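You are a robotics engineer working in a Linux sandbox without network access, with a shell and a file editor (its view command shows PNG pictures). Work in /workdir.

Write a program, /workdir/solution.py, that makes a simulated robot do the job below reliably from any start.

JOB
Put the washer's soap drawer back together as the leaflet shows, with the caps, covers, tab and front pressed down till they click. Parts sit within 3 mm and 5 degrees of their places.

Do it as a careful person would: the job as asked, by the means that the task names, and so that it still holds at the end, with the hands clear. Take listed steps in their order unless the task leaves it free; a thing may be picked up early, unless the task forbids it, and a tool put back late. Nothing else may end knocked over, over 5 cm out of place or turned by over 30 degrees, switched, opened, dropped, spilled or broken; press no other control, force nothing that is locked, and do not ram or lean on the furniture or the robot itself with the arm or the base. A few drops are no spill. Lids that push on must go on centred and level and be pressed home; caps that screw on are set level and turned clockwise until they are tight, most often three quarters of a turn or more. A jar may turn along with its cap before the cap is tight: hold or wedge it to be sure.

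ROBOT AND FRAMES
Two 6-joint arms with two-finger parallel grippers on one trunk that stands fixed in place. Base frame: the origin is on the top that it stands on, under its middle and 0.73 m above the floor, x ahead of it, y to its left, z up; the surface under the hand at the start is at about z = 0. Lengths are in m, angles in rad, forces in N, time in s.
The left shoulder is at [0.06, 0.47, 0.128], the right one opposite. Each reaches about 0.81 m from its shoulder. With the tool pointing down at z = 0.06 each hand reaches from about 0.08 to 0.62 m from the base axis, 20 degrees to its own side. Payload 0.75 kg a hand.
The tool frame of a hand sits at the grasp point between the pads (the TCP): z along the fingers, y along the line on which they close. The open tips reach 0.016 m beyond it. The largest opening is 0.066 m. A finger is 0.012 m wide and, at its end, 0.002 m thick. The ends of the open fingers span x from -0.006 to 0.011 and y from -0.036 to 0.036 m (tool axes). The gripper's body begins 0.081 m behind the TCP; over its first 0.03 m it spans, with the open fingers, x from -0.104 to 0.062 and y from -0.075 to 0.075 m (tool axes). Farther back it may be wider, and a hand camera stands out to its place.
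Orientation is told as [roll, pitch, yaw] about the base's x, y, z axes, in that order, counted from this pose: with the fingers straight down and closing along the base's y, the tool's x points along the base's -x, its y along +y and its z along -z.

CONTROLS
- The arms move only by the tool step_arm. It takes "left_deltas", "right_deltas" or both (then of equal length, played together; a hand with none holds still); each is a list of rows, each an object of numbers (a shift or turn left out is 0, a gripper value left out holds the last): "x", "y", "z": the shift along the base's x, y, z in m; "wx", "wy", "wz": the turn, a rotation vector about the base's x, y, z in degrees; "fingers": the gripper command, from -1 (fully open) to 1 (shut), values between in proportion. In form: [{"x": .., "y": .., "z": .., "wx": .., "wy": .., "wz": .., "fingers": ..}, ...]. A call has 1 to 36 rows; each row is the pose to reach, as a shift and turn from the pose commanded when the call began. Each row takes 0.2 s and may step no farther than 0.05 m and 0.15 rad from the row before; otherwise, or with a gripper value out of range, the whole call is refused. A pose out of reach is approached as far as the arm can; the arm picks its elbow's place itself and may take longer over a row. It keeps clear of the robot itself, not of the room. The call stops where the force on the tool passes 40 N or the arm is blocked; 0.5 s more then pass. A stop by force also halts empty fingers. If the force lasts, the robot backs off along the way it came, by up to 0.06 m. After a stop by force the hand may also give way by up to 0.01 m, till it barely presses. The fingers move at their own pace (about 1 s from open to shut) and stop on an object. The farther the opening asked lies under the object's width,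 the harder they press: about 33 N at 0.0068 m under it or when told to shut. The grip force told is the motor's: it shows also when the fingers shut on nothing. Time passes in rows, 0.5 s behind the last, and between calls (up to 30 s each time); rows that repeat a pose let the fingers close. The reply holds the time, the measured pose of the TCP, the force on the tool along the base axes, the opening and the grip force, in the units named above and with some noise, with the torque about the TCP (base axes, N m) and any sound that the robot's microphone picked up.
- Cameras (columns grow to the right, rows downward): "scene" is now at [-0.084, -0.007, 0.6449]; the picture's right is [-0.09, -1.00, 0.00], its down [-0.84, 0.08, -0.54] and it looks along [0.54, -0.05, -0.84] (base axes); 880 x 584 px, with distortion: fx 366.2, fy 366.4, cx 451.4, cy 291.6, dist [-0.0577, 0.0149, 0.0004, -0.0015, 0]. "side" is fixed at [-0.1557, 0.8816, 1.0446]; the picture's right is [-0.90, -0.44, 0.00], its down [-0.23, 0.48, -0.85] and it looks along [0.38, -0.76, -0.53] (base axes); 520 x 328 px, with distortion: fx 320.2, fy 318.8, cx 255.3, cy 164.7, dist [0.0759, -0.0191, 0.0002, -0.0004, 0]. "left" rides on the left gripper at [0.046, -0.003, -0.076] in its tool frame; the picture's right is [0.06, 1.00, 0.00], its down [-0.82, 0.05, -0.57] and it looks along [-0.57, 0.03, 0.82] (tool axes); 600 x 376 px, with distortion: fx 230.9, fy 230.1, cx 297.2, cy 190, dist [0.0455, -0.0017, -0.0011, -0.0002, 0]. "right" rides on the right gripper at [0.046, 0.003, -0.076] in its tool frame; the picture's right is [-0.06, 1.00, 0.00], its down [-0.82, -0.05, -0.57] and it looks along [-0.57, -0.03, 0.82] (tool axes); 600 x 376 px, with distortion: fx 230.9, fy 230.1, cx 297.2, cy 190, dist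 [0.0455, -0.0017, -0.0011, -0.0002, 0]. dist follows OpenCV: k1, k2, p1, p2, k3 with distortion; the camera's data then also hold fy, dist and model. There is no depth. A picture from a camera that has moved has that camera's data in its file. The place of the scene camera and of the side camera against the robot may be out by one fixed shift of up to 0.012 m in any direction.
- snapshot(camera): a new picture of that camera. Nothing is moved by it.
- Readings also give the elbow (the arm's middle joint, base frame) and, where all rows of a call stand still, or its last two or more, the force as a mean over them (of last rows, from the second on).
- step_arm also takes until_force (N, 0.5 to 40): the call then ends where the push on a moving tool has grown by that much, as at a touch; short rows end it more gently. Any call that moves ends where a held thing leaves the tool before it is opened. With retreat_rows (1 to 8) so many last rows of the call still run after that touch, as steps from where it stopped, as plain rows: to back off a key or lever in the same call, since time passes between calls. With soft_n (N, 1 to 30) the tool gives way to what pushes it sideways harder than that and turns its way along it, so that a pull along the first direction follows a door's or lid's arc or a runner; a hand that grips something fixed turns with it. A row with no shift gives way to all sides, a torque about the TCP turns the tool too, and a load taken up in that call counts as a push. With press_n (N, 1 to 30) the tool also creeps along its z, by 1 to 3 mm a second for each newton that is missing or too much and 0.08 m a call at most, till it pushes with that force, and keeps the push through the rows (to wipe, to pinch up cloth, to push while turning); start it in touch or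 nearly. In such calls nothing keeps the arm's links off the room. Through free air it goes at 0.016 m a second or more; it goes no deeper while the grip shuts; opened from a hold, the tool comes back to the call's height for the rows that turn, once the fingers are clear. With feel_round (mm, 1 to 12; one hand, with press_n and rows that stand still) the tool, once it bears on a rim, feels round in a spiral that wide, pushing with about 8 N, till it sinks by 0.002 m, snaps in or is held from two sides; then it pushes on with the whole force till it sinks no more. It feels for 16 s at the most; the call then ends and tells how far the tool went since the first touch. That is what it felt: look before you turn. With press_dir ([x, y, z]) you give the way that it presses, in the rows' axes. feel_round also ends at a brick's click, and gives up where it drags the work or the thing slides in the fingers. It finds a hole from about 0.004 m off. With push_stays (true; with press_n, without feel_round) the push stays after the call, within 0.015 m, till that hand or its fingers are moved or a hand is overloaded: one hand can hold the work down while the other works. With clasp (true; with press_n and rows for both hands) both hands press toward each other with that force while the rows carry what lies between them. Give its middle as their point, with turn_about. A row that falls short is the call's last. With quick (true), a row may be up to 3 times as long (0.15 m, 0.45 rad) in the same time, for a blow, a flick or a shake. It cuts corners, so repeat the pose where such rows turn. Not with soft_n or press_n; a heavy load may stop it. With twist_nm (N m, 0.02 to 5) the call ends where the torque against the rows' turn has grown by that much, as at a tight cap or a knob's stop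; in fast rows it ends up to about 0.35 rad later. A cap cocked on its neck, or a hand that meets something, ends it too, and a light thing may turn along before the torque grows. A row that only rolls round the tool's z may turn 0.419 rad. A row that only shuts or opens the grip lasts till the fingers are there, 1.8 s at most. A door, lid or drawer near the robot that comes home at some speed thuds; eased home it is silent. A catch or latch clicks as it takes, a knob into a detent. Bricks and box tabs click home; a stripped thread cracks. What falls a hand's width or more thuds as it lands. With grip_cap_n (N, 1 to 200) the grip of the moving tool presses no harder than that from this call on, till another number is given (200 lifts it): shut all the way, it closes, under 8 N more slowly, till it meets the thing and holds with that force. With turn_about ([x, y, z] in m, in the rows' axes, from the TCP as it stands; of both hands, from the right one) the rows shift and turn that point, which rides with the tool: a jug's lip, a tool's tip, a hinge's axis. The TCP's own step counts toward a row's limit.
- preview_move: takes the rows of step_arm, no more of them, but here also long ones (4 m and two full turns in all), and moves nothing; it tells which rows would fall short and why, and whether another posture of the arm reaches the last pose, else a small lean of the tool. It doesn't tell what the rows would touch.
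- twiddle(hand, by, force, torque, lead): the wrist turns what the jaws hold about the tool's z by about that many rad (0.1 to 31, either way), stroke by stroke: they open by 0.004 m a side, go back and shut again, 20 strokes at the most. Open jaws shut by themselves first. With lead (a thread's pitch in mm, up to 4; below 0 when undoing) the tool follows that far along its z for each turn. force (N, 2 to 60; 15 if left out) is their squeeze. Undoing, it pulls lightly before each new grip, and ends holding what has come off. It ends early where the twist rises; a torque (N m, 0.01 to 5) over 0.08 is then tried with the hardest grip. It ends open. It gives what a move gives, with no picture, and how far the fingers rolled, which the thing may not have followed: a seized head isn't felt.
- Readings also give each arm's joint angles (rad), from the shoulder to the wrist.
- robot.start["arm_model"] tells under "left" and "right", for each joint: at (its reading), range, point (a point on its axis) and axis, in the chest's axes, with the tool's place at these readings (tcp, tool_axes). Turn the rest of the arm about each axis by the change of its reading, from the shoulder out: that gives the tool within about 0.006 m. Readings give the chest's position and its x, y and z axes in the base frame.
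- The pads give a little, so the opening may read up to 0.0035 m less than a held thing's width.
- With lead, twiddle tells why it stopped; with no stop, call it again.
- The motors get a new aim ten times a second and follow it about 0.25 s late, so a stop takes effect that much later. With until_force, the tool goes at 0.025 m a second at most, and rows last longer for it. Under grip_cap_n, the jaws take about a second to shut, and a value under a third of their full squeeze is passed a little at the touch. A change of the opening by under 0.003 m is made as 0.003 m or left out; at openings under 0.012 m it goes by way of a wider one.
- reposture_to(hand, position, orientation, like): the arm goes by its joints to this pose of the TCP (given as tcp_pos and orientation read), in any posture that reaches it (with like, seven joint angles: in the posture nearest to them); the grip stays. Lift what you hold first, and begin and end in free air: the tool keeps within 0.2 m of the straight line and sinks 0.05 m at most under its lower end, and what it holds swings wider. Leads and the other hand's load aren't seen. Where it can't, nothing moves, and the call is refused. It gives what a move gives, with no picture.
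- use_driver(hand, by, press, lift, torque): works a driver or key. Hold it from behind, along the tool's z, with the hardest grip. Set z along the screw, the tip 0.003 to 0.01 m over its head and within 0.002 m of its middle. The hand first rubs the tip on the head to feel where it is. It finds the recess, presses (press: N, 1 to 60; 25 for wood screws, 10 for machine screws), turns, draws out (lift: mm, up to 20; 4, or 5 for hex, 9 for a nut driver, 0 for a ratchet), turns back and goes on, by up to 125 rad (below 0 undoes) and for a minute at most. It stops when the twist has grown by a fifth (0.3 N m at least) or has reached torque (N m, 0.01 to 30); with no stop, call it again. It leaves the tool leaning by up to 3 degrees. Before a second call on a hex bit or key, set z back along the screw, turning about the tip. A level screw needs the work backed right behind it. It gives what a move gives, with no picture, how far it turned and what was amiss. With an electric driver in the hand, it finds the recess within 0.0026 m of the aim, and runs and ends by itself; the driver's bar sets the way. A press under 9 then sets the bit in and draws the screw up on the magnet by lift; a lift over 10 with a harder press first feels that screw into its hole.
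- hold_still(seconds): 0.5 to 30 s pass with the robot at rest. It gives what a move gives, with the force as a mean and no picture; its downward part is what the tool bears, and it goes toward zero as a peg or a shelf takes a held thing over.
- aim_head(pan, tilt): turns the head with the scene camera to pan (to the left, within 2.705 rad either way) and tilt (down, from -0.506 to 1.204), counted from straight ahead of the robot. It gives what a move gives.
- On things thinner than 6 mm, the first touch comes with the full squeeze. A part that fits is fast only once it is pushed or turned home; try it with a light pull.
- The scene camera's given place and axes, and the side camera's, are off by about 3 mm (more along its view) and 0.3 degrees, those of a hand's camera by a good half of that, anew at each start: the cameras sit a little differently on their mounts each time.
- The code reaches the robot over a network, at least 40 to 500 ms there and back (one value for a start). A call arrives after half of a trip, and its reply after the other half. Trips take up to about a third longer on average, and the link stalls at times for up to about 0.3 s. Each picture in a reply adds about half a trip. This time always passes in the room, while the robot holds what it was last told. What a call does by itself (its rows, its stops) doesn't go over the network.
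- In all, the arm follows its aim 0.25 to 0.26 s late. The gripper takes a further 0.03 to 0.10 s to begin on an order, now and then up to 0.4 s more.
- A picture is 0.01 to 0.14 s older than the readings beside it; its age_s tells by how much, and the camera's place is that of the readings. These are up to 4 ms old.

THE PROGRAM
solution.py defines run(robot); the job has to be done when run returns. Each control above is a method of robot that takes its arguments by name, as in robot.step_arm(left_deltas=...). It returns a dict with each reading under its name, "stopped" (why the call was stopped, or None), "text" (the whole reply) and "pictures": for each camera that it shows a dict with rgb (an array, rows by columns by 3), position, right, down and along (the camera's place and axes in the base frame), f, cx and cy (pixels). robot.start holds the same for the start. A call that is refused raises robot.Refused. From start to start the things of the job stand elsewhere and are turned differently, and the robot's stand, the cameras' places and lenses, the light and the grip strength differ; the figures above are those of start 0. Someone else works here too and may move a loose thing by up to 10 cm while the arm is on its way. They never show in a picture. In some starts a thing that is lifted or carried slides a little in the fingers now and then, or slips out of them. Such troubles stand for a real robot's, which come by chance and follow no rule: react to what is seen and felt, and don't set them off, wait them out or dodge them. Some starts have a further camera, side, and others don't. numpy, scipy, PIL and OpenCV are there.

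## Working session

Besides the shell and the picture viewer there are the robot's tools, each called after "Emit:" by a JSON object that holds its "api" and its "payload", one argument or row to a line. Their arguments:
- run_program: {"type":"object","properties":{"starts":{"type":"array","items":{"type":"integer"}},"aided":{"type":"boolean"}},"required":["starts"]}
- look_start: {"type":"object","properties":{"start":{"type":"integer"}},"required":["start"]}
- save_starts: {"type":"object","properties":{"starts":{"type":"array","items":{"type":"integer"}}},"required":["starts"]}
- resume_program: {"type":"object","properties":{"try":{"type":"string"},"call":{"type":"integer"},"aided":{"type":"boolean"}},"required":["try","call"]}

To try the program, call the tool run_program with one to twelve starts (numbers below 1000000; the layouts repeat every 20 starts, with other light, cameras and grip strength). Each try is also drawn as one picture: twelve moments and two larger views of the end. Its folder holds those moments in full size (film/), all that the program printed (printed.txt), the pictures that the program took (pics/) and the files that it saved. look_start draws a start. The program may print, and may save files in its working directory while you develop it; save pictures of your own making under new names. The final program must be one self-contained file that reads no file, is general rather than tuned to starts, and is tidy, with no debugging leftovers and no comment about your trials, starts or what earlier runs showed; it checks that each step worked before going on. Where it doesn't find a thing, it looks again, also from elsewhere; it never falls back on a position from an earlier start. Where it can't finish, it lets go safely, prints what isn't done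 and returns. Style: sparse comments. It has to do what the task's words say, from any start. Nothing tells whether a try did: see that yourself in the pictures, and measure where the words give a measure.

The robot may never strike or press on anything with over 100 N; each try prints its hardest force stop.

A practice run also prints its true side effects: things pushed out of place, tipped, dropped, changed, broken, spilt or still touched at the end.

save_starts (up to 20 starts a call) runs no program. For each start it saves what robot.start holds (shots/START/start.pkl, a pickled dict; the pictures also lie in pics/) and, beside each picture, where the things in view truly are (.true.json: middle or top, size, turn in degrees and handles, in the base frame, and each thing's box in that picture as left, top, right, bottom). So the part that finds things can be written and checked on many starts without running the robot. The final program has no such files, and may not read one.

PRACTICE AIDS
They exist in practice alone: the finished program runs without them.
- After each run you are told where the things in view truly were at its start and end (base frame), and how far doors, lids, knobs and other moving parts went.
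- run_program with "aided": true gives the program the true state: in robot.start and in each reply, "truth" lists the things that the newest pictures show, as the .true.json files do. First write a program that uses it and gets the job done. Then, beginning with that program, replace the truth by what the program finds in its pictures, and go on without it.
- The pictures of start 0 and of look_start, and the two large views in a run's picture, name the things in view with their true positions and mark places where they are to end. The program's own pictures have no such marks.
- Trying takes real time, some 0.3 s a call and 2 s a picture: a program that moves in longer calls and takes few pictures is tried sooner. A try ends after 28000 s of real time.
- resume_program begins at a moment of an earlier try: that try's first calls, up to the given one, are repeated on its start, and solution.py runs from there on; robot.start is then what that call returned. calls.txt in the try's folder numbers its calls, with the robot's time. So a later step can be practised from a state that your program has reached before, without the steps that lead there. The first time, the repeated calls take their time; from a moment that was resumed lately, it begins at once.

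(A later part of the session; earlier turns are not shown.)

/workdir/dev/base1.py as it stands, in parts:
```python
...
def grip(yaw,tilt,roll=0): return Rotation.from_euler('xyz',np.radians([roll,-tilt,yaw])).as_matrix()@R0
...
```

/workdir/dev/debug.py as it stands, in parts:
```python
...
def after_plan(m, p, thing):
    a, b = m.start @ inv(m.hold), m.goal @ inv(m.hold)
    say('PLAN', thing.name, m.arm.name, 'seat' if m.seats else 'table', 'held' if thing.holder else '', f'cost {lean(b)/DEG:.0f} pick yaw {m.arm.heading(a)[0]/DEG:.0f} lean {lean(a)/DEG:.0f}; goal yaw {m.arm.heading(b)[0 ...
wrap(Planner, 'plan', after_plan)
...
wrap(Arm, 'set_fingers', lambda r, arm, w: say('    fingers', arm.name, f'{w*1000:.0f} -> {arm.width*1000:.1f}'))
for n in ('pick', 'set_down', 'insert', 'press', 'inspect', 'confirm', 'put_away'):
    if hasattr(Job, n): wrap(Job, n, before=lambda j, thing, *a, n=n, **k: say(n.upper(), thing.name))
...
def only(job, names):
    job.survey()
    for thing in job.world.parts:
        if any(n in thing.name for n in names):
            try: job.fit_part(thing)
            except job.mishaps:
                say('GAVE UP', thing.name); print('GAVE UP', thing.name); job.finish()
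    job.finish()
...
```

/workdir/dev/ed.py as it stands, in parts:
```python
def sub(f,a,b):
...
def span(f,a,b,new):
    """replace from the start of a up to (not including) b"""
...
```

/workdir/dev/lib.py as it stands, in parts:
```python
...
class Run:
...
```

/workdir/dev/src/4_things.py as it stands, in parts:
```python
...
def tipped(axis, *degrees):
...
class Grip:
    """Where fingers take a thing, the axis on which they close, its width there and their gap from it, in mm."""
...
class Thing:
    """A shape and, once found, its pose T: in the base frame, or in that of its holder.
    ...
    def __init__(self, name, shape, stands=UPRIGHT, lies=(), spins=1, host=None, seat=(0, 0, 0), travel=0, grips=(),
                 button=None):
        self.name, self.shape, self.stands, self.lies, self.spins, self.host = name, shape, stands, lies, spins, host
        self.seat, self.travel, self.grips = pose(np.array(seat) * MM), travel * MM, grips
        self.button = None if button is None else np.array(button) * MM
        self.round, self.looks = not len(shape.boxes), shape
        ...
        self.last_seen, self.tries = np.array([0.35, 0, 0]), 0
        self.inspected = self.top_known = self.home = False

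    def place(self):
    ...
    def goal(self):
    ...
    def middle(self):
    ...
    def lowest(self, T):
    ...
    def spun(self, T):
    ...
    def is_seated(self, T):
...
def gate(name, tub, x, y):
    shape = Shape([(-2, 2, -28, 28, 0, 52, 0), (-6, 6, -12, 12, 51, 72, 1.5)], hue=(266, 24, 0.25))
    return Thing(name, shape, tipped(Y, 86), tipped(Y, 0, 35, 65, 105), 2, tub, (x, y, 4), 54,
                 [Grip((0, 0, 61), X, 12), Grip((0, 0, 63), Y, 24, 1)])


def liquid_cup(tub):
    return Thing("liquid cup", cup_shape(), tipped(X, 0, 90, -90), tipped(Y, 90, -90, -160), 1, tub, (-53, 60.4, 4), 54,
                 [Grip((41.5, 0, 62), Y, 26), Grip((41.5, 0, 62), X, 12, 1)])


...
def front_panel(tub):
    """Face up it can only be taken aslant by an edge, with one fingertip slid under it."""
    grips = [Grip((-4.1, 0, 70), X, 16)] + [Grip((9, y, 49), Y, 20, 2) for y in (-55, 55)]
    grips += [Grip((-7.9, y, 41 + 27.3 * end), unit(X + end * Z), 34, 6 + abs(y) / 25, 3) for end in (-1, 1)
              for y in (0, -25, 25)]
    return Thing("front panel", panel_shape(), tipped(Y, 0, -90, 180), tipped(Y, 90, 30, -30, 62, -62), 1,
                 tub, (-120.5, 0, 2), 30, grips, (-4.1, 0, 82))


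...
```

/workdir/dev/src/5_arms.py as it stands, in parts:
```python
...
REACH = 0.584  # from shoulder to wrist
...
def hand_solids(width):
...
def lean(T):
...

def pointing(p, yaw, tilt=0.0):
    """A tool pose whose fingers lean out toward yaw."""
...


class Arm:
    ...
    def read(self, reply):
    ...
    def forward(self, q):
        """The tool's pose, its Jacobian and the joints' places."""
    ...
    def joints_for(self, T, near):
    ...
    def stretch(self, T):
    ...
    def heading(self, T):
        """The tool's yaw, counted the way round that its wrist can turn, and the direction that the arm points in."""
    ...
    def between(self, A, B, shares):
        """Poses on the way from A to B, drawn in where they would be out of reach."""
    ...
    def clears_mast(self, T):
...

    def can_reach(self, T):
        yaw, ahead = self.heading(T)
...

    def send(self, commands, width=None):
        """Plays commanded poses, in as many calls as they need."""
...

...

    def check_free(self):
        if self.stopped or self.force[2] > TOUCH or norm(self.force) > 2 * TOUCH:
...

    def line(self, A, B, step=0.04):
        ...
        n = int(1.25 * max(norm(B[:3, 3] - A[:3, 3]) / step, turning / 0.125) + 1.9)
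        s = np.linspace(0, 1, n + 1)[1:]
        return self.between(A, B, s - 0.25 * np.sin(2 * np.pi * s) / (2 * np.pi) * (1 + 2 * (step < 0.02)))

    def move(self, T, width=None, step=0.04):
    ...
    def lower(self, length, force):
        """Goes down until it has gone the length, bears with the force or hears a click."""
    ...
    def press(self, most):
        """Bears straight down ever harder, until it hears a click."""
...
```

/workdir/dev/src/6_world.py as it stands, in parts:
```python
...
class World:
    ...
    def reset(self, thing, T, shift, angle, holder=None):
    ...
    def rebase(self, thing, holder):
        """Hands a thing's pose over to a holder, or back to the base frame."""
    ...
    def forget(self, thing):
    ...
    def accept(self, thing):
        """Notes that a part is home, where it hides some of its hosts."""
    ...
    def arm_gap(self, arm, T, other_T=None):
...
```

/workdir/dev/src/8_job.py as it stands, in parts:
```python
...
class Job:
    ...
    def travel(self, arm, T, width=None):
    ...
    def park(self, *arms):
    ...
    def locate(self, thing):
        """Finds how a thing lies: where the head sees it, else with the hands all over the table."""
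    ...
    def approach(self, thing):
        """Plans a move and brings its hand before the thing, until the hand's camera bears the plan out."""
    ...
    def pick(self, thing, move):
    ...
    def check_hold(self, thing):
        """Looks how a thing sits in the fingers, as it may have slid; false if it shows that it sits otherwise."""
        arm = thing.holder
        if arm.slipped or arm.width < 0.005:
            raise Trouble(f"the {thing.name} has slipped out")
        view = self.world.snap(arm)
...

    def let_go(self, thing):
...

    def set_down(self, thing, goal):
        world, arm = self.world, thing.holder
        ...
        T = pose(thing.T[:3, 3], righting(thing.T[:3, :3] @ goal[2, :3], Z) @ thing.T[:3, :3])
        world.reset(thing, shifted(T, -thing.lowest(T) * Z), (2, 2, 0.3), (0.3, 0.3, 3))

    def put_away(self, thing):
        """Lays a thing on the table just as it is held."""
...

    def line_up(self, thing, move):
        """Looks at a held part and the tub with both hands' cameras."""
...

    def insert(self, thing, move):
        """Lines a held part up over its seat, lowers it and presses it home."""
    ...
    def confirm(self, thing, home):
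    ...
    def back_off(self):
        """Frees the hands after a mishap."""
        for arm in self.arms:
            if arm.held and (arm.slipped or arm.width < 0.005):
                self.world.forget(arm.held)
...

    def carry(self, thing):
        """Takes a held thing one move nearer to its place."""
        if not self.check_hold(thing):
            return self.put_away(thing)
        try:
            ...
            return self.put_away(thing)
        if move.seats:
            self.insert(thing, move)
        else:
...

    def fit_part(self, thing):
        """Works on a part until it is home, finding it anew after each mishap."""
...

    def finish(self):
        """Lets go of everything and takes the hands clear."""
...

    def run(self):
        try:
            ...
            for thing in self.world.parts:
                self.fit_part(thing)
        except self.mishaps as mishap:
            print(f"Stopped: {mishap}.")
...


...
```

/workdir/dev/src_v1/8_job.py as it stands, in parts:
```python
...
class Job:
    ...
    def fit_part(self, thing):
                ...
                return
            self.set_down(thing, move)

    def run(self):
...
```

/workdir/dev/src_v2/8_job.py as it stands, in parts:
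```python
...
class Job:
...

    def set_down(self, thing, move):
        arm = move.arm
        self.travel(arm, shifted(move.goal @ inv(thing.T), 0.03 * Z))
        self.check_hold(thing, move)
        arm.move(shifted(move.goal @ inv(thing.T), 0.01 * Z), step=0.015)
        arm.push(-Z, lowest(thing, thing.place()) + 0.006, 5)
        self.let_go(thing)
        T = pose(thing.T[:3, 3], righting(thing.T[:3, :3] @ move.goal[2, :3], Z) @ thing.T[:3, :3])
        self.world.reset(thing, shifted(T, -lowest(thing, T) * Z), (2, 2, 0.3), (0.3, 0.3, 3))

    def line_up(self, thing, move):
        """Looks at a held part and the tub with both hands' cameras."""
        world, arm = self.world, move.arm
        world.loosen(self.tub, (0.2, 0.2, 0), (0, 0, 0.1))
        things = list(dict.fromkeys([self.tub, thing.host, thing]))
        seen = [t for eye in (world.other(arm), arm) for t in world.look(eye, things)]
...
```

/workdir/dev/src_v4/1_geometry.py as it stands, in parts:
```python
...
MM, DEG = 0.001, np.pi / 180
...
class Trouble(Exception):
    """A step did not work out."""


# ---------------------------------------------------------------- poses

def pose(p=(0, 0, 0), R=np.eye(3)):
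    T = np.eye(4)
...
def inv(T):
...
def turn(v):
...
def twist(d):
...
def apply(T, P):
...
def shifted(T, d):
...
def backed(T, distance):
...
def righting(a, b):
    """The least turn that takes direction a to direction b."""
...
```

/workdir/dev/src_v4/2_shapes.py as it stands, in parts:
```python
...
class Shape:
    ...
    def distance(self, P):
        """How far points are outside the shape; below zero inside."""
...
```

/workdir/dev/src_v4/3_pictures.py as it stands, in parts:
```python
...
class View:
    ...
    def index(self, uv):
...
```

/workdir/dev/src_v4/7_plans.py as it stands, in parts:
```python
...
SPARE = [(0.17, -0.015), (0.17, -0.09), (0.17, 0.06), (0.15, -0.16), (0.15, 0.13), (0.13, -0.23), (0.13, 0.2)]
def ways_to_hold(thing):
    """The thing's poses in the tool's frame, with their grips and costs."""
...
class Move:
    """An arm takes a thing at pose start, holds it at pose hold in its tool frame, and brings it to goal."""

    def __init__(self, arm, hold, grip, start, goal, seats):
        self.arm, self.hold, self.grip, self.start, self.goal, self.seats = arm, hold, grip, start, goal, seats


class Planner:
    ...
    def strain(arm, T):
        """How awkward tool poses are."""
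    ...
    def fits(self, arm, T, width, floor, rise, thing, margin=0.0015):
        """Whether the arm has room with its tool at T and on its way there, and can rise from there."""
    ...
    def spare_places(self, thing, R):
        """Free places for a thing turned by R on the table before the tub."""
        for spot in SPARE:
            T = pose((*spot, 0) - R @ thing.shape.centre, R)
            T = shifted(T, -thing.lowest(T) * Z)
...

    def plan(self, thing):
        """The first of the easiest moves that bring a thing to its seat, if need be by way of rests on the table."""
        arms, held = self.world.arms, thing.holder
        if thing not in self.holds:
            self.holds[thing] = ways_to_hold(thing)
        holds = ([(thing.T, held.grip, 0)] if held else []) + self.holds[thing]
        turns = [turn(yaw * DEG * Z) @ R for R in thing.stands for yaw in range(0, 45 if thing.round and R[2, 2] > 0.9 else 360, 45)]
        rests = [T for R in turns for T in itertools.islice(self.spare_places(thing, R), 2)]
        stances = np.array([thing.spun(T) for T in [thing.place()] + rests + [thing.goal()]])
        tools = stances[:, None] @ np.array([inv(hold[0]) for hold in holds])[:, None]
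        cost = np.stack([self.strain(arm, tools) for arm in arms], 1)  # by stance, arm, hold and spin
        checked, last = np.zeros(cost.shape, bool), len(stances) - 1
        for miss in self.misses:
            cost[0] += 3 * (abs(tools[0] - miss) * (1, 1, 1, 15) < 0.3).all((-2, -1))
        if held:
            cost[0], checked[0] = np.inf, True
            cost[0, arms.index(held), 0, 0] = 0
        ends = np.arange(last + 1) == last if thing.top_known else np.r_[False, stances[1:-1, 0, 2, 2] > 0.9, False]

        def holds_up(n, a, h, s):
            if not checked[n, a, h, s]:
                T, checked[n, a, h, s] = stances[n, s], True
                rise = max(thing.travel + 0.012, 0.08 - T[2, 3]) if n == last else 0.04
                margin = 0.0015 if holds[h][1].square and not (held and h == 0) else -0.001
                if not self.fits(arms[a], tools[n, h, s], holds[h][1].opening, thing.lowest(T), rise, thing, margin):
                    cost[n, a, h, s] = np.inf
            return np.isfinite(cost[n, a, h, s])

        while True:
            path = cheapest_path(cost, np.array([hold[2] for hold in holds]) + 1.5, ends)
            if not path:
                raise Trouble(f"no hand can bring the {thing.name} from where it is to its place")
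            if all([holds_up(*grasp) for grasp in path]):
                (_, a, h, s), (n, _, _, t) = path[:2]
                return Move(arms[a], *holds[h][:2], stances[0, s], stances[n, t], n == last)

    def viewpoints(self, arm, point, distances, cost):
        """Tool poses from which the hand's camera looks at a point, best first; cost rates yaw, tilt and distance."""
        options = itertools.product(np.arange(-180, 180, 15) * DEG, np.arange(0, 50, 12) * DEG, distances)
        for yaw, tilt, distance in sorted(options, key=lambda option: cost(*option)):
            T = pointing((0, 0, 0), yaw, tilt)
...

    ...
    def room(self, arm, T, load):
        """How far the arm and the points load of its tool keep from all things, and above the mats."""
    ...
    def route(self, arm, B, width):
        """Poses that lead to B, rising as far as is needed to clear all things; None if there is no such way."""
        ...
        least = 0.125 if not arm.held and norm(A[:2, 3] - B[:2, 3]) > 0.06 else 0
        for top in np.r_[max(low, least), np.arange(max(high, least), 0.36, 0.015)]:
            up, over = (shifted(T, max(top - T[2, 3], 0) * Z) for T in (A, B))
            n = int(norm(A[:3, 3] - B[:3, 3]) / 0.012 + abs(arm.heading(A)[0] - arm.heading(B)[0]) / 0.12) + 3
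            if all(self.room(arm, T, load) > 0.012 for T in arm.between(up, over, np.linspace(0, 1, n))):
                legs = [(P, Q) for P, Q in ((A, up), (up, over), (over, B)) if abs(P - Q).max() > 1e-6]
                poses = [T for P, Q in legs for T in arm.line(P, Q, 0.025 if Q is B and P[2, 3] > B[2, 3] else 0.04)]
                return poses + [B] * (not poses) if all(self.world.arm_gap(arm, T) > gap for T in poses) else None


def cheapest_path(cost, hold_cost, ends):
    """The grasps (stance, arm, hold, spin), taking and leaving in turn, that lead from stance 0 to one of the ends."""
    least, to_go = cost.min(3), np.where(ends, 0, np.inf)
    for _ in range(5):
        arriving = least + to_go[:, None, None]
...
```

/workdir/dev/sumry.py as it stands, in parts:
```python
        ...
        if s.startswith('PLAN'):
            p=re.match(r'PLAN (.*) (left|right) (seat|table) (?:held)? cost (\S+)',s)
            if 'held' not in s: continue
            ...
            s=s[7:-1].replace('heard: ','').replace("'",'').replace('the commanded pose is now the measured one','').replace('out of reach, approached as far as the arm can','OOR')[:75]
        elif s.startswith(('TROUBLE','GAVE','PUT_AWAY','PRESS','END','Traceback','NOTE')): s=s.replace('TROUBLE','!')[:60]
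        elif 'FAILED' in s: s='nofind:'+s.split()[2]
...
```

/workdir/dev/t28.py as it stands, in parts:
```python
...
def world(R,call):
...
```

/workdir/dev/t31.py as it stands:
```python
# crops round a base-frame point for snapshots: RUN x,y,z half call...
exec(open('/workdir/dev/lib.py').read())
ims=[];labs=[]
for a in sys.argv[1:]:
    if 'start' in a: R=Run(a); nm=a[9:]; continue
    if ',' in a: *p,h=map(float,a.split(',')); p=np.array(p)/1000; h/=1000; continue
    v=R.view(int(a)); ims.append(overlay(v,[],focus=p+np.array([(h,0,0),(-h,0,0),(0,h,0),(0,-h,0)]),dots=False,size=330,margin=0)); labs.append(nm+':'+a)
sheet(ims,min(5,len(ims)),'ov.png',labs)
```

View /workdir/v/ov.png

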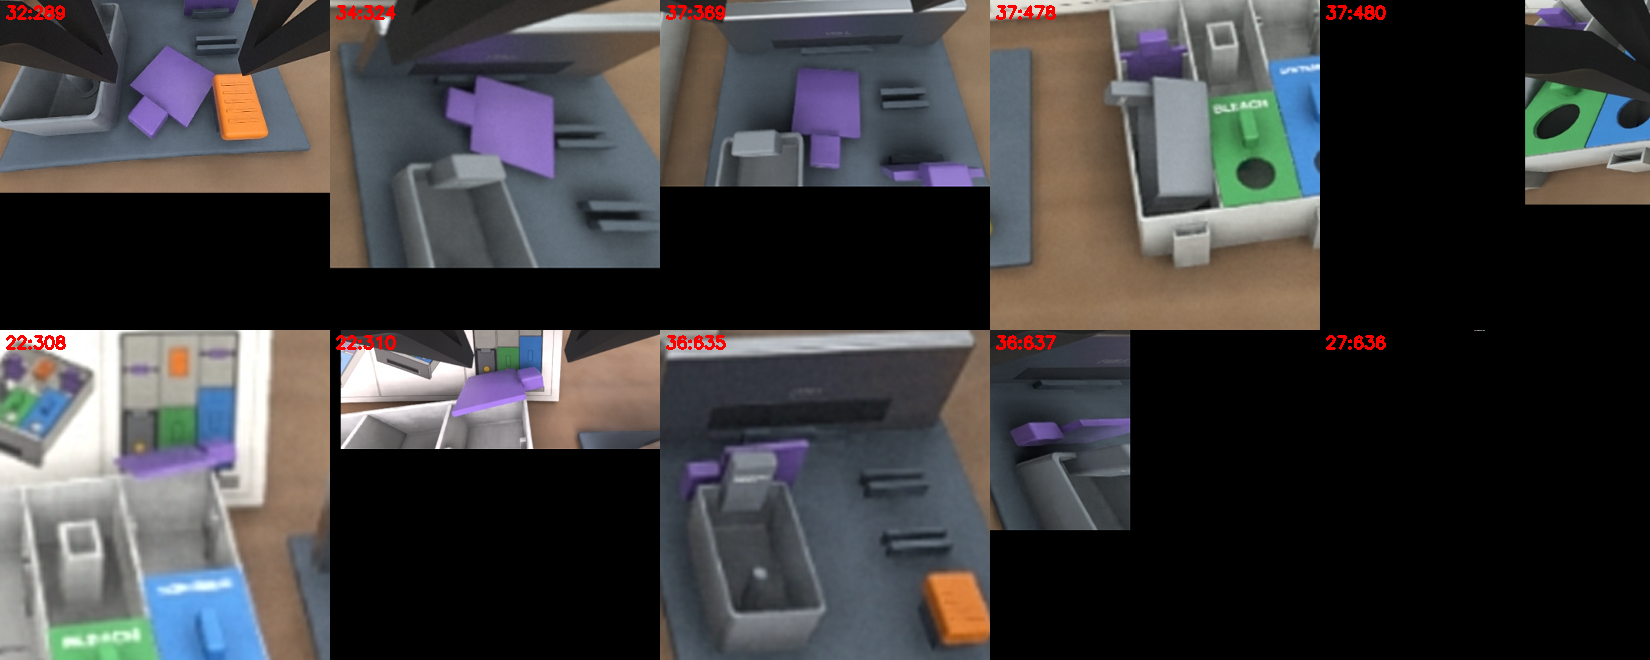

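```bash
cd /workdir; cat > dev/t32.py <<'E'
# why does a plan fail:  RUN_startS call thing
exec(open('/workdir/dev/t28.py').read().split("if __name__")[0])
from collections import Counter
def setup(run,call,name):
    R=Run(run); w=world(R,call); t=[t for t in w.parts if name in t.name][0]; t.top_known=True
    for p in w.parts:
        if p is not t and p.T is not None and p.is_seated(p.place()): w.accept(p)
    return R,w,t
def why(w,t):
    pl=Planner(w); C=Counter()
    for h,g,c in ways_to_hold(t):
      for S in t.spun(t.place()):
        for arm in w.arms:
            T=S@inv(h)
            if not np.isfinite(pl.strain(arm,T)): continue
            hand=np.vstack(hand_solids(g.opening)); key=(tuple(g.point*1000),tuple(g.axis),arm.name)
            if apply(T,hand)[:,2].min()<t.lowest(S)+0.0015: C[key+('floor',)]+=1; continue
            P=np.vstack([apply(backed(T,b),hand) for b in (0,.015,.03)])
            bad=[o.name for o in w.things if o is not t and o.T is not None and o.shape.distance(apply(inv(o.place()),P)).min()<0.0015]
            C[key+(','.join(bad) or ('ok' if pl.fits(arm,T,g.opening,t.lowest(S),.04,t) else 'reach'),)]+=1
    for k,v in sorted(C.items()): print('  ',*[np.array(x) if isinstance(x,tuple) else x for x in k],v)
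    try: m=pl.plan(t); a,b=m.start@inv(m.hold),m.goal@inv(m.hold); print('  plan',m.arm.name,m.seats,m.grip.point*1000,m.grip.axis,f'lean {lean(a)/DEG:.0f} -> {lean(b)/DEG:.0f} up {m.goal[2,2]:.1f}')
    except Trouble as e: print('  ',e)
if __name__=='__main__' and len(sys.argv)>1:
  for a in sys.argv[1:]:
    run,call,name=a.split(':'); print(a); R,w,t=setup(run,int(call),name); why(w,t)
E
python3 dev/t32.py "015_start32:289:right gate" "015_start34:324:left gate" "015_start37:369:right gate"
```

```text
015_start32:289:right gate
   [ 0.  0. 63.] [0. 1. 0.] right floor 12
   [ 0.  0. 63.] [0. 1. 0.] right left gate,liquid cup 4
   [ 0.  0. 63.] [0. 1. 0.] right left gate,liquid cup,front panel 4
   [ 0.  0. 63.] [0. 1. 0.] right liquid cup 82
   [ 0.  0. 63.] [0. 1. 0.] right liquid cup,front panel 4
   no hand can bring the right gate from where it is to its place
015_start34:324:left gate
   [ 0.  0. 63.] [0. 1. 0.] right floor 48
   [ 0.  0. 63.] [0. 1. 0.] right liquid cup,front panel 34
   [ 0.  0. 63.] [0. 1. 0.] right softener cover,liquid cup,front panel 2
   [ 0.  0. 63.] [0. 1. 0.] right tub,leaflet,softener cover,right gate,liquid cup,front panel 2
   [ 0.  0. 63.] [0. 1. 0.] right tub,softener cover,front panel 2
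   [ 0.  0. 63.] [0. 1. 0.] right tub,softener cover,liquid cup,front panel 2
   no hand can bring the left gate from where it is to its place
015_start37:369:right gate
   [ 0.  0. 63.] [0. 1. 0.] right floor 8
   [ 0.  0. 63.] [0. 1. 0.] right liquid cup 64
   [ 0.  0. 63.] [0. 1. 0.] right liquid cup,front panel 24
   no hand can bring the right gate from where it is to its place
```

View /workdir/start0/pics/000_scene.png

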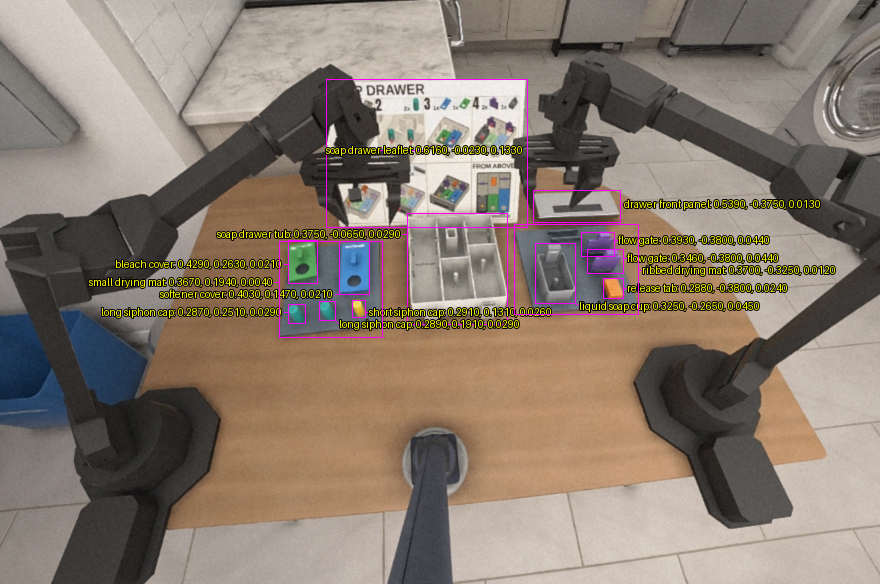

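```bash
cd /workdir; python3 - <<'E'
import json,glob,numpy as np
from collections import defaultdict
D=defaultdict(list)
for s in range(20):
    seen={}
    for f in glob.glob(f'shots/{s}/pics/*.true.json'):
        for t in json.load(open(f)): seen[t['name']]=t
    for n,t in seen.items(): D[n].append(list(t.get('centre') or t.get('top'))+list(t['size']))
np.set_printoptions(precision=3,suppress=True,linewidth=200)
for n,v in D.items(): v=np.array(v); print(n[:40].ljust(40),len(v),v[:,:3].min(0),np.median(v[:,:3],0),v[:,:3].max(0),np.median(v[:,3:],0))
E
```

```text
Traceback (most recent call last):
  File "<stdin>", line 7, in <module>
TypeError: string indices must be integers, not 'str'
```

```bash
cd /workdir/dev; cp -r src src_v5; cat ed.py
cat > /tmp/e1.py <<'E'
exec(open('/workdir/dev/ed.py').read())
# ---- arms
span('5_arms.py','    def can_reach(self, T):','    def send(self','''    def posture(self, T):
        """The joints that reach T with the wrist bent the usual way."""
        q = self.at
        for step in self.between(self.home, T, (0.25, 0.5, 0.75, 1)):
            q = self.joints_for(step, q)
        if q[4] < 0:
            q = q * (1, 1, 1, 1, -1, 1) + (0, 0, 0, np.pi, 0, np.pi)
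        return (q + np.pi) % (2 * np.pi) - np.pi

    def at_ease(self, q, margin):
        """Whether the joints keep a margin from their ends, and the wrist from being straight."""
        return bool(np.all((q > self.limits[:, 0] + margin) & (q < self.limits[:, 1] - margin))) and q[4] > 2 * margin

    def can_reach(self, T):
        yaw, ahead = self.heading(T)
        near = 0.22 < self.stretch(T) < REACH and abs(yaw - ahead) < 2.8
        return near and self.clears_mast(T) and self.at_ease(self.posture(T), 0.12)

    def can_follow(self, poses):
        path = itertools.accumulate(poses, lambda q, T: self.joints_for(T, q), initial=self.q)
        return all(self.at_ease(q, 0.07) for q in path)

    def swing(self, A, B):
        """Poses on the way from A to B along which all joints turn evenly."""
        a, b = self.joints_for(A, self.q), self.posture(B)
        path = a + np.outer(eased(int(abs(b - a).max() / 0.06) + 2), b - a)
        return [self.forward(q + self.errors[:6])[0] @ twist(self.errors[12:]) for q in path]

''')
sub('5_arms.py','''        s = np.linspace(0, 1, n + 1)[1:]
        return self.between(A, B, s - 0.25 * np.sin(2 * np.pi * s) / (2 * np.pi) * (1 + 2 * (step < 0.02)))
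''','''        return self.between(A, B, eased(n, 0.75 if step < 0.02 else 0.25))
''')
sub('5_arms.py','''def pointing(p''','''def eased(n, slower=0.25):
    """n shares of a way that begins and ends slower."""
    s = np.linspace(0, 1, n + 1)[1:]
    return s - slower * np.sin(2 * np.pi * s) / (2 * np.pi)


def pointing(p''')
sub('5_arms.py','''    def check_free(self):''','''    def has_lost_hold(self):
        return self.slipped or self.width < min(0.005, self.grip.width - 0.004)

    def check_free(self):''')
# ---- plans
span('7_plans.py','        for top in np.r_[max(low, least)','def cheapest_path','''        for top in np.r_[max(low, least), np.arange(max(high, least), 0.36, 0.015)]:
            up, over = (shifted(T, max(top - T[2, 3], 0) * Z) for T in (A, B))
            rise, across, sink = (arm.line(P, Q, step) if abs(P - Q).max() > 1e-6 else []
                                  for P, Q, step in ((A, up, 0.04), (up, over, 0.04), (over, B, 0.025)))
            if not arm.can_follow(rise + across):
                across = arm.swing(up, over)
            if all(self.room(arm, T, load) > 0.012 for P, Q in zip([up] + across, across + [over])
                   for T in arm.between(P, Q, (0, 0.33, 0.67))):
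                poses = rise + across + sink or [B]
                return poses if all(self.world.arm_gap(arm, T) > gap for T in poses) else None


''')
sub('7_plans.py','''        for spot in SPARE:
''','''        for spot in SPARE[::-1] if thing.in_the_way else SPARE:
''')
sub('7_plans.py','''        for miss in self.misses:
            cost[0] += 3 * (abs(tools[0] - miss) * (1, 1, 1, 15) < 0.3).all((-2, -1))
''','''        cost[last] *= 2
        for miss in self.misses:
            cost += 2.5 * (abs(tools - miss) * (1, 1, 1, 15) < 0.3).all((-2, -1))[:, None]
''')
sub('7_plans.py','''        ends = np.arange(last + 1) == last if thing.top_known else np.r_[False, stances[1:-1, 0, 2, 2] > 0.9, False]
''','''        ends = np.arange(last + 1) == last
        if thing.in_the_way or not thing.top_known:
            ends = np.r_[False, stances[1:-1, 0, 2, 2] > thing.stands[0][2, 2] - 0.01, False]
''')
sub('7_plans.py','raise Trouble(f"no hand can bring','raise Blocked(f"no hand can bring')
sub('1_geometry.py','''    """A step did not work out."""
''','''    """A step did not work out."""


class Blocked(Trouble):
    """There is no way to take a thing."""
''')
sub('4_things.py','self.inspected = self.top_known = self.home = False','self.inspected = self.top_known = self.in_the_way = self.home = False')
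# ---- job
sub('8_job.py','if arm.slipped or arm.width < 0.005:\n            raise','if arm.has_lost_hold():\n            raise')
sub('8_job.py','if arm.held and (arm.slipped or arm.width < 0.005):','if arm.held and arm.has_lost_hold():')
sub('8_job.py','''        world.reset(thing, shifted(T, -thing.lowest(T) * Z), (2, 2, 0.3), (0.3, 0.3, 3))
''','''        world.reset(thing, shifted(T, -thing.lowest(T) * Z), (2, 2, 0.3), (0.3, 0.3, 3))
        thing.in_the_way = False
''')
span('8_job.py','        if move.seats:\n            self.insert','    def finish(self','''        self.planner.misses.append(move.goal @ inv(move.hold))
        if move.seats:
            self.insert(thing, move)
        else:
            self.set_down(thing, move.goal)
        self.planner.misses.pop()

    def make_room(self, thing):
        """Stands the nearest loose part aside."""
        loose = [t for t in self.world.parts if t is not thing and t.T is not None and not t.holder]
        gaps = [t.shape.distance(apply(inv(t.T), [thing.middle()]))[0] for t in loose]
        if not thing.in_the_way and min(gaps, default=1) < 0.1:
            other = loose[np.argmin(gaps)]
            other.in_the_way = True
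            self.work_on(other, lambda: not other.in_the_way)

    def work_on(self, thing, done):
        """Moves a part until done() says so, finding it anew after each mishap."""
        self.planner.misses, pressed = [], False
        failure = Trouble(f"the {thing.name} could not be brought to its place")
        for _ in range(16):
            try:
                if thing.holder not in self.arms:
                    if not thing.inspected:
                        self.locate(thing)
                    if thing.is_seated(thing.place()) and not pressed:
                        pressed = True
                        return self.confirm(thing, thing.button is None or self.press(thing))
                    self.pick(thing, self.approach(thing))
                self.carry(thing)
                if done():
                    return
            except self.mishaps as mishap:
                failure = mishap
                self.back_off()
                if thing.holder not in self.arms:
                    self.world.forget(thing)
                if isinstance(mishap, Blocked):
                    self.make_room(thing)
        raise failure

''')
sub('8_job.py','                self.fit_part(thing)\n','                self.work_on(thing, lambda: thing.home)\n')
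E
python3 /tmp/e1.py; sed -i 's/job.fit_part(thing)/job.work_on(thing, lambda: thing.home)/' debug.py; ./build.sh final
```

```text
def sub(f,a,b):
    p=f'/workdir/dev/src/{f}'; s=open(p).read(); assert s.count(a)==1,(f,s.count(a),a); open(p,'w').write(s.replace(a,b))
def span(f,a,b,new):
    """replace from the start of a up to (not including) b"""
    p=f'/workdir/dev/src/{f}'; s=open(p).read(); assert s.count(a)==1,(f,s.count(a),a); i=s.index(a); j=s.index(b,i+1); open(p,'w').write(s[:i]+new+s[j:])
1680 ../solution.py
```

```bash
cd /workdir; awk -F'[][ ]' '$2>=630 && $2<=705' runs/015_start27/debug.txt | grep -E "panel|TROUBLE" | cut -c1-170 | head -24; echo; awk -F'[][ ]' '$2>=1310' runs/015_start36/debug.txt | grep -E "panel|TROUBLE|ROBOT" | cut -c1-170 | head -14; python3 dev/t31.py 015_start27 309,-190,80,170 634 015_start36 400,-320,40,170 $(awk -F'[][ ]' '$2>=1315' runs/015_start36/debug.txt | grep "track scene tub" | head -1 | awk -F'[][ ]' '{print $2}')
```

```text
[630 1280s] NOTE DROP front panel [ 302.1 -134.6  140.6]
[632 1283s] TROUBLE dropped
[634 1288s]   track scene front panel ok 311/0.62/59 309/0.61/59  at [ 504.1 -187.2   42.8] up 0.75 yaw -3 err [201.1   3.8 -42.2]
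[634 1288s]   find ok scene front panel 310/0.70/14/0.8 278/0.68/11/0.8 278/0.65/11/0.8 278/0.66/10/0.9 cpu 125
[634 1288s] INSPECT front panel
[636 1321s]   find FAILED right front panel 224/0.59/6/1.0 273/0.56/6/0.9 304/0.55/6/0.9 266/0.55/5/0.9 cpu 137
[636 1321s] INSPECT front panel
[638 1338s]   find FAILED right front panel 385/0.62/12/-1.0 385/0.55/7/-1.0 302/0.55/6/1.0 312/0.53/5/1.0 cpu 150
[640 1355s]   track scene front panel ok 278/0.73/61 278/0.74/61  at [338.4   3.  101.6] up 0.78 yaw -88 err [ 35.4 194.   16.6]
[640 1355s]   find ok scene front panel 278/0.72/16/0.8 309/0.70/14/0.8 309/0.69/14/0.8 299/0.69/13/0.8 cpu 185
[640 1355s] INSPECT front panel
[642 1389s]   track left front panel ok 202/0.76/41 202/0.77/42  at [307.    8.6  99.1] up 0.85 yaw 88 err [  4.  199.6  14.1]
[642 1389s]   find ok left front panel 190/0.71/10/0.9 230/0.65/8/0.9 245/0.62/6/0.9 238/0.60/5/0.9 cpu 200
[642 1389s] PLAN front panel left seat  cost 8 pick yaw 1 lean 33; goal yaw -91 lean 8 cpu 200
[644 1407s]   track left front panel ok 199/0.56/31 195/0.56/29  at [315.1   8.2  92.6] up 0.85 yaw 89 err [ 12.1 199.2   7.6]
[644 1407s] PICK front panel
[648 1414s]   track left front panel FAIL 138/0.06/4 166/0.43/21  at [315.1   8.2  92.6] up 0.85 yaw 89 err [ 12.1 199.2   7.6]
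[648 1414s] TROUBLE the front panel is gone
[652 1422s]   track scene front panel ok 307/0.68/62 311/0.62/59  at [ 505.7 -183.1   43.9] up 0.77 yaw -3 err [202.7   7.9 -41.1]
[652 1422s]   find ok scene front panel 309/0.70/14/0.8 278/0.68/12/0.9 278/0.69/12/0.9 278/0.67/12/0.8 cpu 236
[652 1422s] INSPECT front panel
[654 1455s]   find FAILED right front panel 208/0.63/7/-1.0 212/0.63/7/0.8 275/0.59/7/0.9 274/0.57/6/0.9 cpu 248
[654 1455s] INSPECT front panel
[656 1471s]   find FAILED right front panel 380/0.56/8/-1.0 309/0.58/7/1.0 384/0.53/7/-1.0 312/0.53/5/1.0 cpu 260

[1313 2490s]   track right front panel ok 121/0.68/21 119/0.71/22  at [ 437.5 -335.9   70.6] up 1.00 yaw -2 err [ 2.5 -1.9 -3.4]
[1313 2490s] PLAN front panel right seat held cost 2 pick yaw 88 lean 3; goal yaw 84 lean 2 cpu 362
[1313 2490s] INSERT front panel
[1314 2492s]   ROBOT ['stopped in row 4 (right hand): the held thing left the tool; the commanded pose is now the measured one']
[1314 2492s] TROUBLE the right hand was stopped on its way
[1316 2497s]   track scene front panel ok 278/0.90/68 278/0.88/70  at [ 497.7 -332.5   16.2] up -0.01 yaw 16 err [-0.3 -4.5  3.2]
[1316 2497s]   find ok scene front panel 278/0.88/40/-0.0 278/0.85/33/-0.0 278/0.76/20/-0.0 278/0.65/9/0.5 cpu 389
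[1316 2497s] INSPECT front panel
[1318 2526s]   track right front panel ok 242/0.81/62 242/0.81/62  at [ 504.8 -329.9   12.5] up 0.14 yaw 8 err [ 6.8 -1.9 -0.5]
[1318 2526s]   find ok right front panel 244/0.74/18/0.1 244/0.75/14/-0.0 244/0.72/13/-0.1 235/0.60/6/0.5 cpu 402
[1318 2526s] PLAN front panel right seat  cost 61 pick yaw 81 lean 57; goal yaw 104 lean 61 cpu 402
[1320 2546s]   track right front panel ok 239/0.44/32 241/0.70/50 JUMP at [ 500.2 -322.     9.3] up 0.14 yaw 8 err [ 2.2  6.  -3.7]
[1320 2546s] PICK front panel
[1324 2552s]   track right front panel ok 225/0.52/34 219/0.72/42 JUMP at [ 500.5 -327.2   11. ] up 0.10 yaw 8 err [ 2.5  0.8 -2. ]
```

View /workdir/v/ov.png

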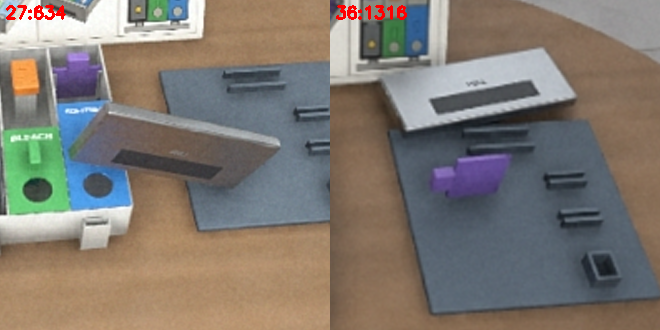

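```bash
cd /workdir/dev; awk -F'[][ ]' '$2>=1324' ../runs/015_start36/debug.txt | grep -E "PLAN|TROUBLE|ROBOT|fingers|GAVE|HOME" | cut -c1-150 | head -24
cat > /tmp/e2.py <<'E'
exec(open('/workdir/dev/ed.py').read())
span('7_plans.py','    def plan(self, thing):','    def viewpoints(self','''    def plan(self, thing):
        """The next move on a thing's way to its seat; first it may have to be stood up, or just got out of a fix."""
        if thing.top_known and not thing.in_the_way:
            move = self.first_move(thing, thing.stands, True)
        else:
            move = self.first_move(thing, thing.stands, False, thing.stands[0][2, 2])
        return move or self.plan_rescue(thing)

    def plan_rescue(self, thing):
        """A move that brings a thing to the open table, tipped as it is."""
        move = self.first_move(thing, [thing.place()[:3, :3]], False)
        if not move:
            raise Blocked(f"no hand can bring the {thing.name} from where it is to its place")
        move.steady = False
        return move

    def first_move(self, thing, stands, seats, upright=-1):
        """The first of the easiest moves, by way of rests on the table, to the seat or to a rest that is so upright."""
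        arms, held = self.world.arms, thing.holder
        if thing not in self.holds:
            self.holds[thing] = ways_to_hold(thing)
        holds = ([(thing.T, held.grip, 0)] if held else []) + self.holds[thing]
        turns = [turn(yaw * DEG * Z) @ R for R in stands for yaw in range(0, 45 if thing.round and R[2, 2] > 0.9 else 360, 45)]
        rests = [T for R in turns for T in itertools.islice(self.spare_places(thing, R), 2)]
        stances = np.array([thing.spun(T) for T in [thing.place()] + rests + [thing.goal()]])
        tools = stances[:, None] @ np.array([inv(hold[0]) for hold in holds])[:, None]
        cost = np.stack([self.strain(arm, tools) for arm in arms], 1)  # by stance, arm, hold and spin
        checked, last = np.zeros(cost.shape, bool), len(stances) - 1
        cost[last] *= 2 if seats else np.inf
        for miss in self.misses:
            cost += 2.5 * (abs(tools - miss) * (1, 1, 1, 15) < 0.3).all((-2, -1))[:, None]
        if held:
            cost[0], checked[0] = np.inf, True
            cost[0, arms.index(held), 0, 0] = 0
        ends = np.r_[False, (stances[1:-1, 0, 2, 2] > upright - 0.01) & (not seats), seats]

        def holds_up(n, a, h, s):
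            if not checked[n, a, h, s]:
                T, checked[n, a, h, s] = stances[n, s], True
                rise = max(thing.travel + 0.012, 0.08 - T[2, 3]) if n == last else 0.04
                margin = 0.0015 if holds[h][1].square and not (held and h == 0) else -0.001
                if not self.fits(arms[a], tools[n, h, s], holds[h][1].opening, thing.lowest(T), rise, thing, margin):
                    cost[n, a, h, s] = np.inf
            return np.isfinite(cost[n, a, h, s])

        while path := cheapest_path(cost, np.array([hold[2] for hold in holds]) + 1.5, ends):
            if all([holds_up(*grasp) for grasp in path]):
                (_, a, h, s), (n, _, _, t) = path[:2]
                return Move(arms[a], *holds[h][:2], stances[0, s], stances[n, t], n == last)

''')
sub('7_plans.py','''start, goal, seats

''','''start, goal, seats
        self.steady = True

''')
sub('7_plans.py','cost[last] *= 2 if seats else np.inf','cost[last] = 2 * cost[last] if seats else np.inf')
span('8_job.py','    def set_down(self','    def line_up(self','''    def set_down(self, thing, move):
        world, arm, goal = self.world, thing.holder, move.goal
        self.travel(arm, shifted(goal @ inv(thing.T), 0.03 * Z))
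        self.check_hold(thing)
        arm.move(shifted(goal @ inv(thing.T), 0.01 * Z), step=0.015)
        arm.clicked = False
        arm.lower(thing.lowest(thing.place()) + 0.01, 4)
        self.let_go(thing)
        T = pose(thing.T[:3, 3], righting(thing.T[:3, :3] @ goal[2, :3], Z) @ thing.T[:3, :3])
        world.reset(thing, shifted(T, -thing.lowest(T) * Z), (2, 2, 0.3), (0.3, 0.3, 3))
        thing.in_the_way = False
        if not move.steady:
            world.forget(thing)

''')
span('8_job.py','        if not self.check_hold(thing):\n            return self.put_away','        self.planner.misses.append(move.goal','''        move = self.planner.plan(thing) if self.check_hold(thing) else self.planner.plan_rescue(thing)
''')
sub('8_job.py','            self.set_down(thing, move.goal)\n','            self.set_down(thing, move)\n')
span('8_job.py','    def finish(self','    def run(self','''    def lay_down(self, arm):
        """Lowers what a hand holds onto whatever lies under it."""
        arm.clicked = False
        arm.lower(arm.held.lowest(arm.held.place()) + 0.01, 4)
        thing = arm.held
        self.let_go(thing)
        self.world.forget(thing)

    def finish(self):
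        """Lets go of everything and takes the hands clear."""
        for attempt in range(4):
            try:
                for arm in self.arms:
                    if arm.held and attempt < 2:
                        self.set_down(arm.held, self.planner.plan_rescue(arm.held))
                    elif arm.held:
                        self.lay_down(arm)
                return self.park(*self.arms)
            except self.mishaps:
                self.back_off()

''')
sub('8_job.py','''                if thing.holder not in self.arms:
                    self.world.forget(thing)
                if isinstance(mishap, Blocked):
                    self.make_room(thing)
''','''                if thing.holder not in self.arms:
                    self.world.forget(thing)
                if isinstance(mishap, Blocked) and thing.holder:
                    self.lay_down(thing.holder)
                elif isinstance(mishap, Blocked):
                    self.make_room(thing)
''')
sub('4_things.py','''[Grip((0, 0, 61), X, 12), Grip((0, 0, 63), Y, 24, 1)])''','''[Grip((0, 0, 61), X, 12), Grip((0, 0, 63), Y, 24, 1), Grip((0, 0, 42), Y, 56, 6, 4.5)]
                 + [Grip((0, y, z), X, 4, 8) for y, z in ((20, 28), (-20, 28), (0, 10))])''')
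sub('4_things.py','''[Grip((41.5, 0, 62), Y, 26), Grip((41.5, 0, 62), X, 12, 1)])''','''[Grip((41.5, 0, 62), Y, 26), Grip((41.5, 0, 62), X, 12, 1), Grip((10, 0, 22), Y, 56, 6, 4.5)])''')
sub('4_things.py','''grips = [Grip((-4.1, 0, 70), X, 16)] + [''','''grips = [Grip((-4.1, 0, 70), X, 16), Grip((-4.1, 0, 7), X, 16, 6)] + [''')
sub('4_things.py','''tipped(Y, 90, 30, -30, 62, -62), 1,''','''tipped(Y, 90, 30, -30, 62, -62) + tipped(X, 20, -20), 1,''')
sub('4_things.py','''tipped(Y, 0, 35, 65, 105), 2,''','''tipped(Y, 0, 35, 65, 105) + on_edge, 2,''')
sub('4_things.py','''    return Thing(name, shape, tipped(Y, 86)''','''    on_edge = [R @ turn(90 * DEG * X) for R in tipped(Y, 0, 25, -25, 50, -50)]
    return Thing(name, shape, tipped(Y, 86)''')
E
python3 /tmp/e2.py; sed -i "s/'confirm', 'put_away'/'confirm', 'make_room'/" debug.py; sed -i "s/'seat' if m.seats else 'table'/'seat' if m.seats else 'table' if m.steady else 'rescue'/" debug.py; sed -i "s/(seat|table)/(seat|table|rescue)/; s/PUT_AWAY/MAKE_ROOM/" sumry.py; ./build.sh final; cd ..; time python3 dev/t32.py "015_start32:289:right gate" "015_start34:324:left gate" "015_start37:369:right gate" | grep -E "start|ok|plan|no hand"
```

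```text
[1333 2566s]     fingers right 0 -> 0.0
[1334 2570s] TROUBLE the hand missed the front panel
[1338 2608s] PLAN front panel right seat  cost 0 pick yaw 81 lean 3; goal yaw 84 lean 0 cpu 448
[1340 2625s] TROUBLE the front panel is not where it was seen
[1344 2662s] PLAN front panel right table  cost 45 pick yaw 80 lean 24; goal yaw 47 lean 45 cpu 491
[1356 2693s]     fingers right 0 -> 27.0
[1358 2697s] PLAN front panel right table held cost 7 pick yaw 79 lean 24; goal yaw 136 lean 7 cpu 491
[1364 2709s]     fingers right 27 -> 27.3
[1365 2710s] PLAN front panel right table  cost 30 pick yaw 45 lean 60; goal yaw 135 lean 30 cpu 492
[1376 2734s]     fingers right 0 -> 19.7
[1378 2736s] PLAN front panel right table held cost 30 pick yaw 46 lean 60; goal yaw 135 lean 30 cpu 493
[1385 2751s]     fingers right 32 -> 31.6
[1386 2752s] PLAN front panel right table  cost 56 pick yaw -45 lean 34; goal yaw 135 lean 56 cpu 493
[1394 2772s]     fingers right 0 -> 19.7
[1396 2774s] PLAN front panel right table held cost 54 pick yaw -45 lean 34; goal yaw 135 lean 54 cpu 493
[1404 2792s]     fingers right 32 -> 31.6
[1405 2794s] PLAN front panel left seat  cost 0 pick yaw -137 lean 0; goal yaw -96 lean 0 cpu 494
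[1413 2814s]     fingers left 0 -> 15.4
[1415 2816s] PLAN front panel left seat held cost 1 pick yaw -137 lean 3; goal yaw -97 lean 1 cpu 495
[1435 2851s]   ROBOT ['heard: snap']
[1438 2855s]     fingers left 27 -> 27.3
[1439 2856s] HOME front panel
1698 ../solution.py
015_start32:289:right gate
   no hand can bring the right gate from where it is to its place
015_start34:324:left gate
   no hand can bring the left gate from where it is to its place
015_start37:369:right gate
   no hand can bring the right gate from where it is to its place
real	0m13.401s
user	0m13.695s
sys	0m0.076s
```

```bash
cd /workdir; cat > dev/t33.py <<'E'
import sys; sys.argv=sys.argv[:1]
exec(open('/workdir/dev/t32.py').read())
def show(pl,t):
    c=time.process_time()
    try: m=pl.plan(t); a,b=m.start@inv(m.hold),m.goal@inv(m.hold); print('  plan',t.name,m.arm.name,m.seats,m.steady,m.grip.point*1000,m.grip.axis,f'lean {lean(a)/DEG:.0f} -> {lean(b)/DEG:.0f} up {m.goal[2,2]:.1f}',apply(m.goal,t.shape.centre),f'{time.process_time()-c:.1f}s'); return m
    except Trouble as e: print('  ',e,f'{time.process_time()-c:.1f}s')
if __name__=='__main__':
  for a in ("015_start32:289:right gate","015_start34:324:left gate","015_start37:369:right gate"):
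    run,call,name=a.split(':'); print(a); R,w,t=setup(run,int(call),name); pl=Planner(w)
    for k in range(6):
        m=show(pl,t)
        if m and m.seats: break
        if m: t.T=m.goal; continue
        loose=[o for o in w.parts if o is not t and o.T is not None and not o.holder]
        gaps=[o.shape.distance(apply(inv(o.T),[t.middle()]))[0] for o in loose]; o=loose[np.argmin(gaps)]; o.in_the_way=o.top_known=True
        m=show(pl,o)
        if m: o.T=m.goal
  R=Run('015_start0'); w=world(R,248); arm=w.arms[0]; arm.read(R.calls[246][2]); pl=Planner(w); p=w.parts[-1]; p.top_known=True
  w.rebase(p,arm); arm.grip=p.grips[2]; m=show(pl,p); c=time.process_time(); poses=pl.route(arm,shifted(m.goal@inv(p.T),.03*Z),.02); print(len(poses),time.process_time()-c)
  q=arm.q
  for T in poses[::3]: q=arm.joints_for(T,q); print(q,T[:3,3])
E
python3 dev/t33.py
```

```text
015_start32:289:right gate
   no hand can bring the right gate from where it is to its place 3.6s
  plan liquid cup right False True [41.5  0.  62. ] [0. 1. 0.] lean 3 -> 0 up 1.0 [ 0.13 -0.23  0.04] 0.2s
  plan right gate right True True [ 0.  0. 63.] [0. 1. 0.] lean 51 -> 32 up 1.0 [ 0.46 -0.13  0.04] 0.2s
015_start34:324:left gate
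   no hand can bring the left gate from where it is to its place 3.3s
  plan front panel right False True [-4.1  0.  70. ] [1. 0. 0.] lean 1 -> 0 up 1.0 [ 0.13 -0.23  0.04] 0.4s
  plan left gate right False False [ 0.  0. 42.] [0. 1. 0.] lean 28 -> 28 up -0.2 [ 0.17 -0.01  0.01] 3.1s
  plan left gate right False True [ 0.  0. 63.] [0. 1. 0.] lean 8 -> 10 up 0.1 [ 0.17 -0.01  0.  ] 0.8s
  plan left gate left True True [ 0.  0. 63.] [0. 1. 0.] lean 54 -> 32 up 1.0 [ 0.44 -0.01  0.04] 0.1s
015_start37:369:right gate
   no hand can bring the right gate from where it is to its place 3.5s
  plan liquid cup right False True [41.5  0.  62. ] [0. 1. 0.] lean 2 -> 0 up 1.0 [ 0.13 -0.23  0.04] 0.2s
  plan right gate right True True [ 0.  0. 63.] [0. 1. 0.] lean 52 -> 32 up 1.0 [ 0.45 -0.14  0.04] 0.1s
  plan front panel left False True [  9. -55.  49.] [0. 1. 0.] lean 61 -> 29 up 0.0 [0.15 0.13 0.01] 0.6s
51 0.3539701479999984
[ 1.57  0.19  2.22  1.35 -0.68 -0.81] [0.18 0.03 0.09]
[ 1.57  0.09  2.17  1.5  -0.62 -1.04] [0.18 0.02 0.14]
[ 1.55  0.1   2.13  1.41 -0.48 -0.99] [ 0.16 -0.    0.14]
[ 1.53  0.12  2.08  1.32 -0.34 -0.95] [ 0.14 -0.03  0.14]
[ 1.51  0.14  2.03  1.21 -0.18 -0.9 ] [ 0.12 -0.04  0.15]
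[ 1.49  0.16  1.98  1.09 -0.   -0.85] [ 0.1  -0.06  0.14]
[ 1.47  0.19  1.92  0.96  0.19 -0.79] [ 0.08 -0.06  0.14]
[ 1.44  0.21  1.86  0.82  0.4  -0.72] [ 0.07 -0.05  0.13]
[ 1.41  0.24  1.79  0.68  0.61 -0.65] [ 0.07 -0.04  0.12]
[ 1.39  0.27  1.72  0.54  0.82 -0.59] [ 0.07 -0.02  0.11]
[ 1.36  0.29  1.66  0.4   1.03 -0.53] [0.09 0.01 0.1 ]
[ 1.34  0.32  1.6   0.27  1.22 -0.47] [0.11 0.04 0.1 ]
[ 1.32  0.34  1.55  0.16  1.39 -0.41] [0.13 0.06 0.1 ]
[ 1.3   0.36  1.5   0.06  1.54 -0.37] [0.16 0.09 0.11]
[ 1.28  0.38  1.46 -0.04  1.68 -0.32] [0.18 0.11 0.12]
[ 1.26  0.39  1.42 -0.13  1.81 -0.28] [0.19 0.13 0.13]
[ 1.26  0.44  1.5  -0.12  1.68 -0.27] [0.19 0.13 0.09]
```

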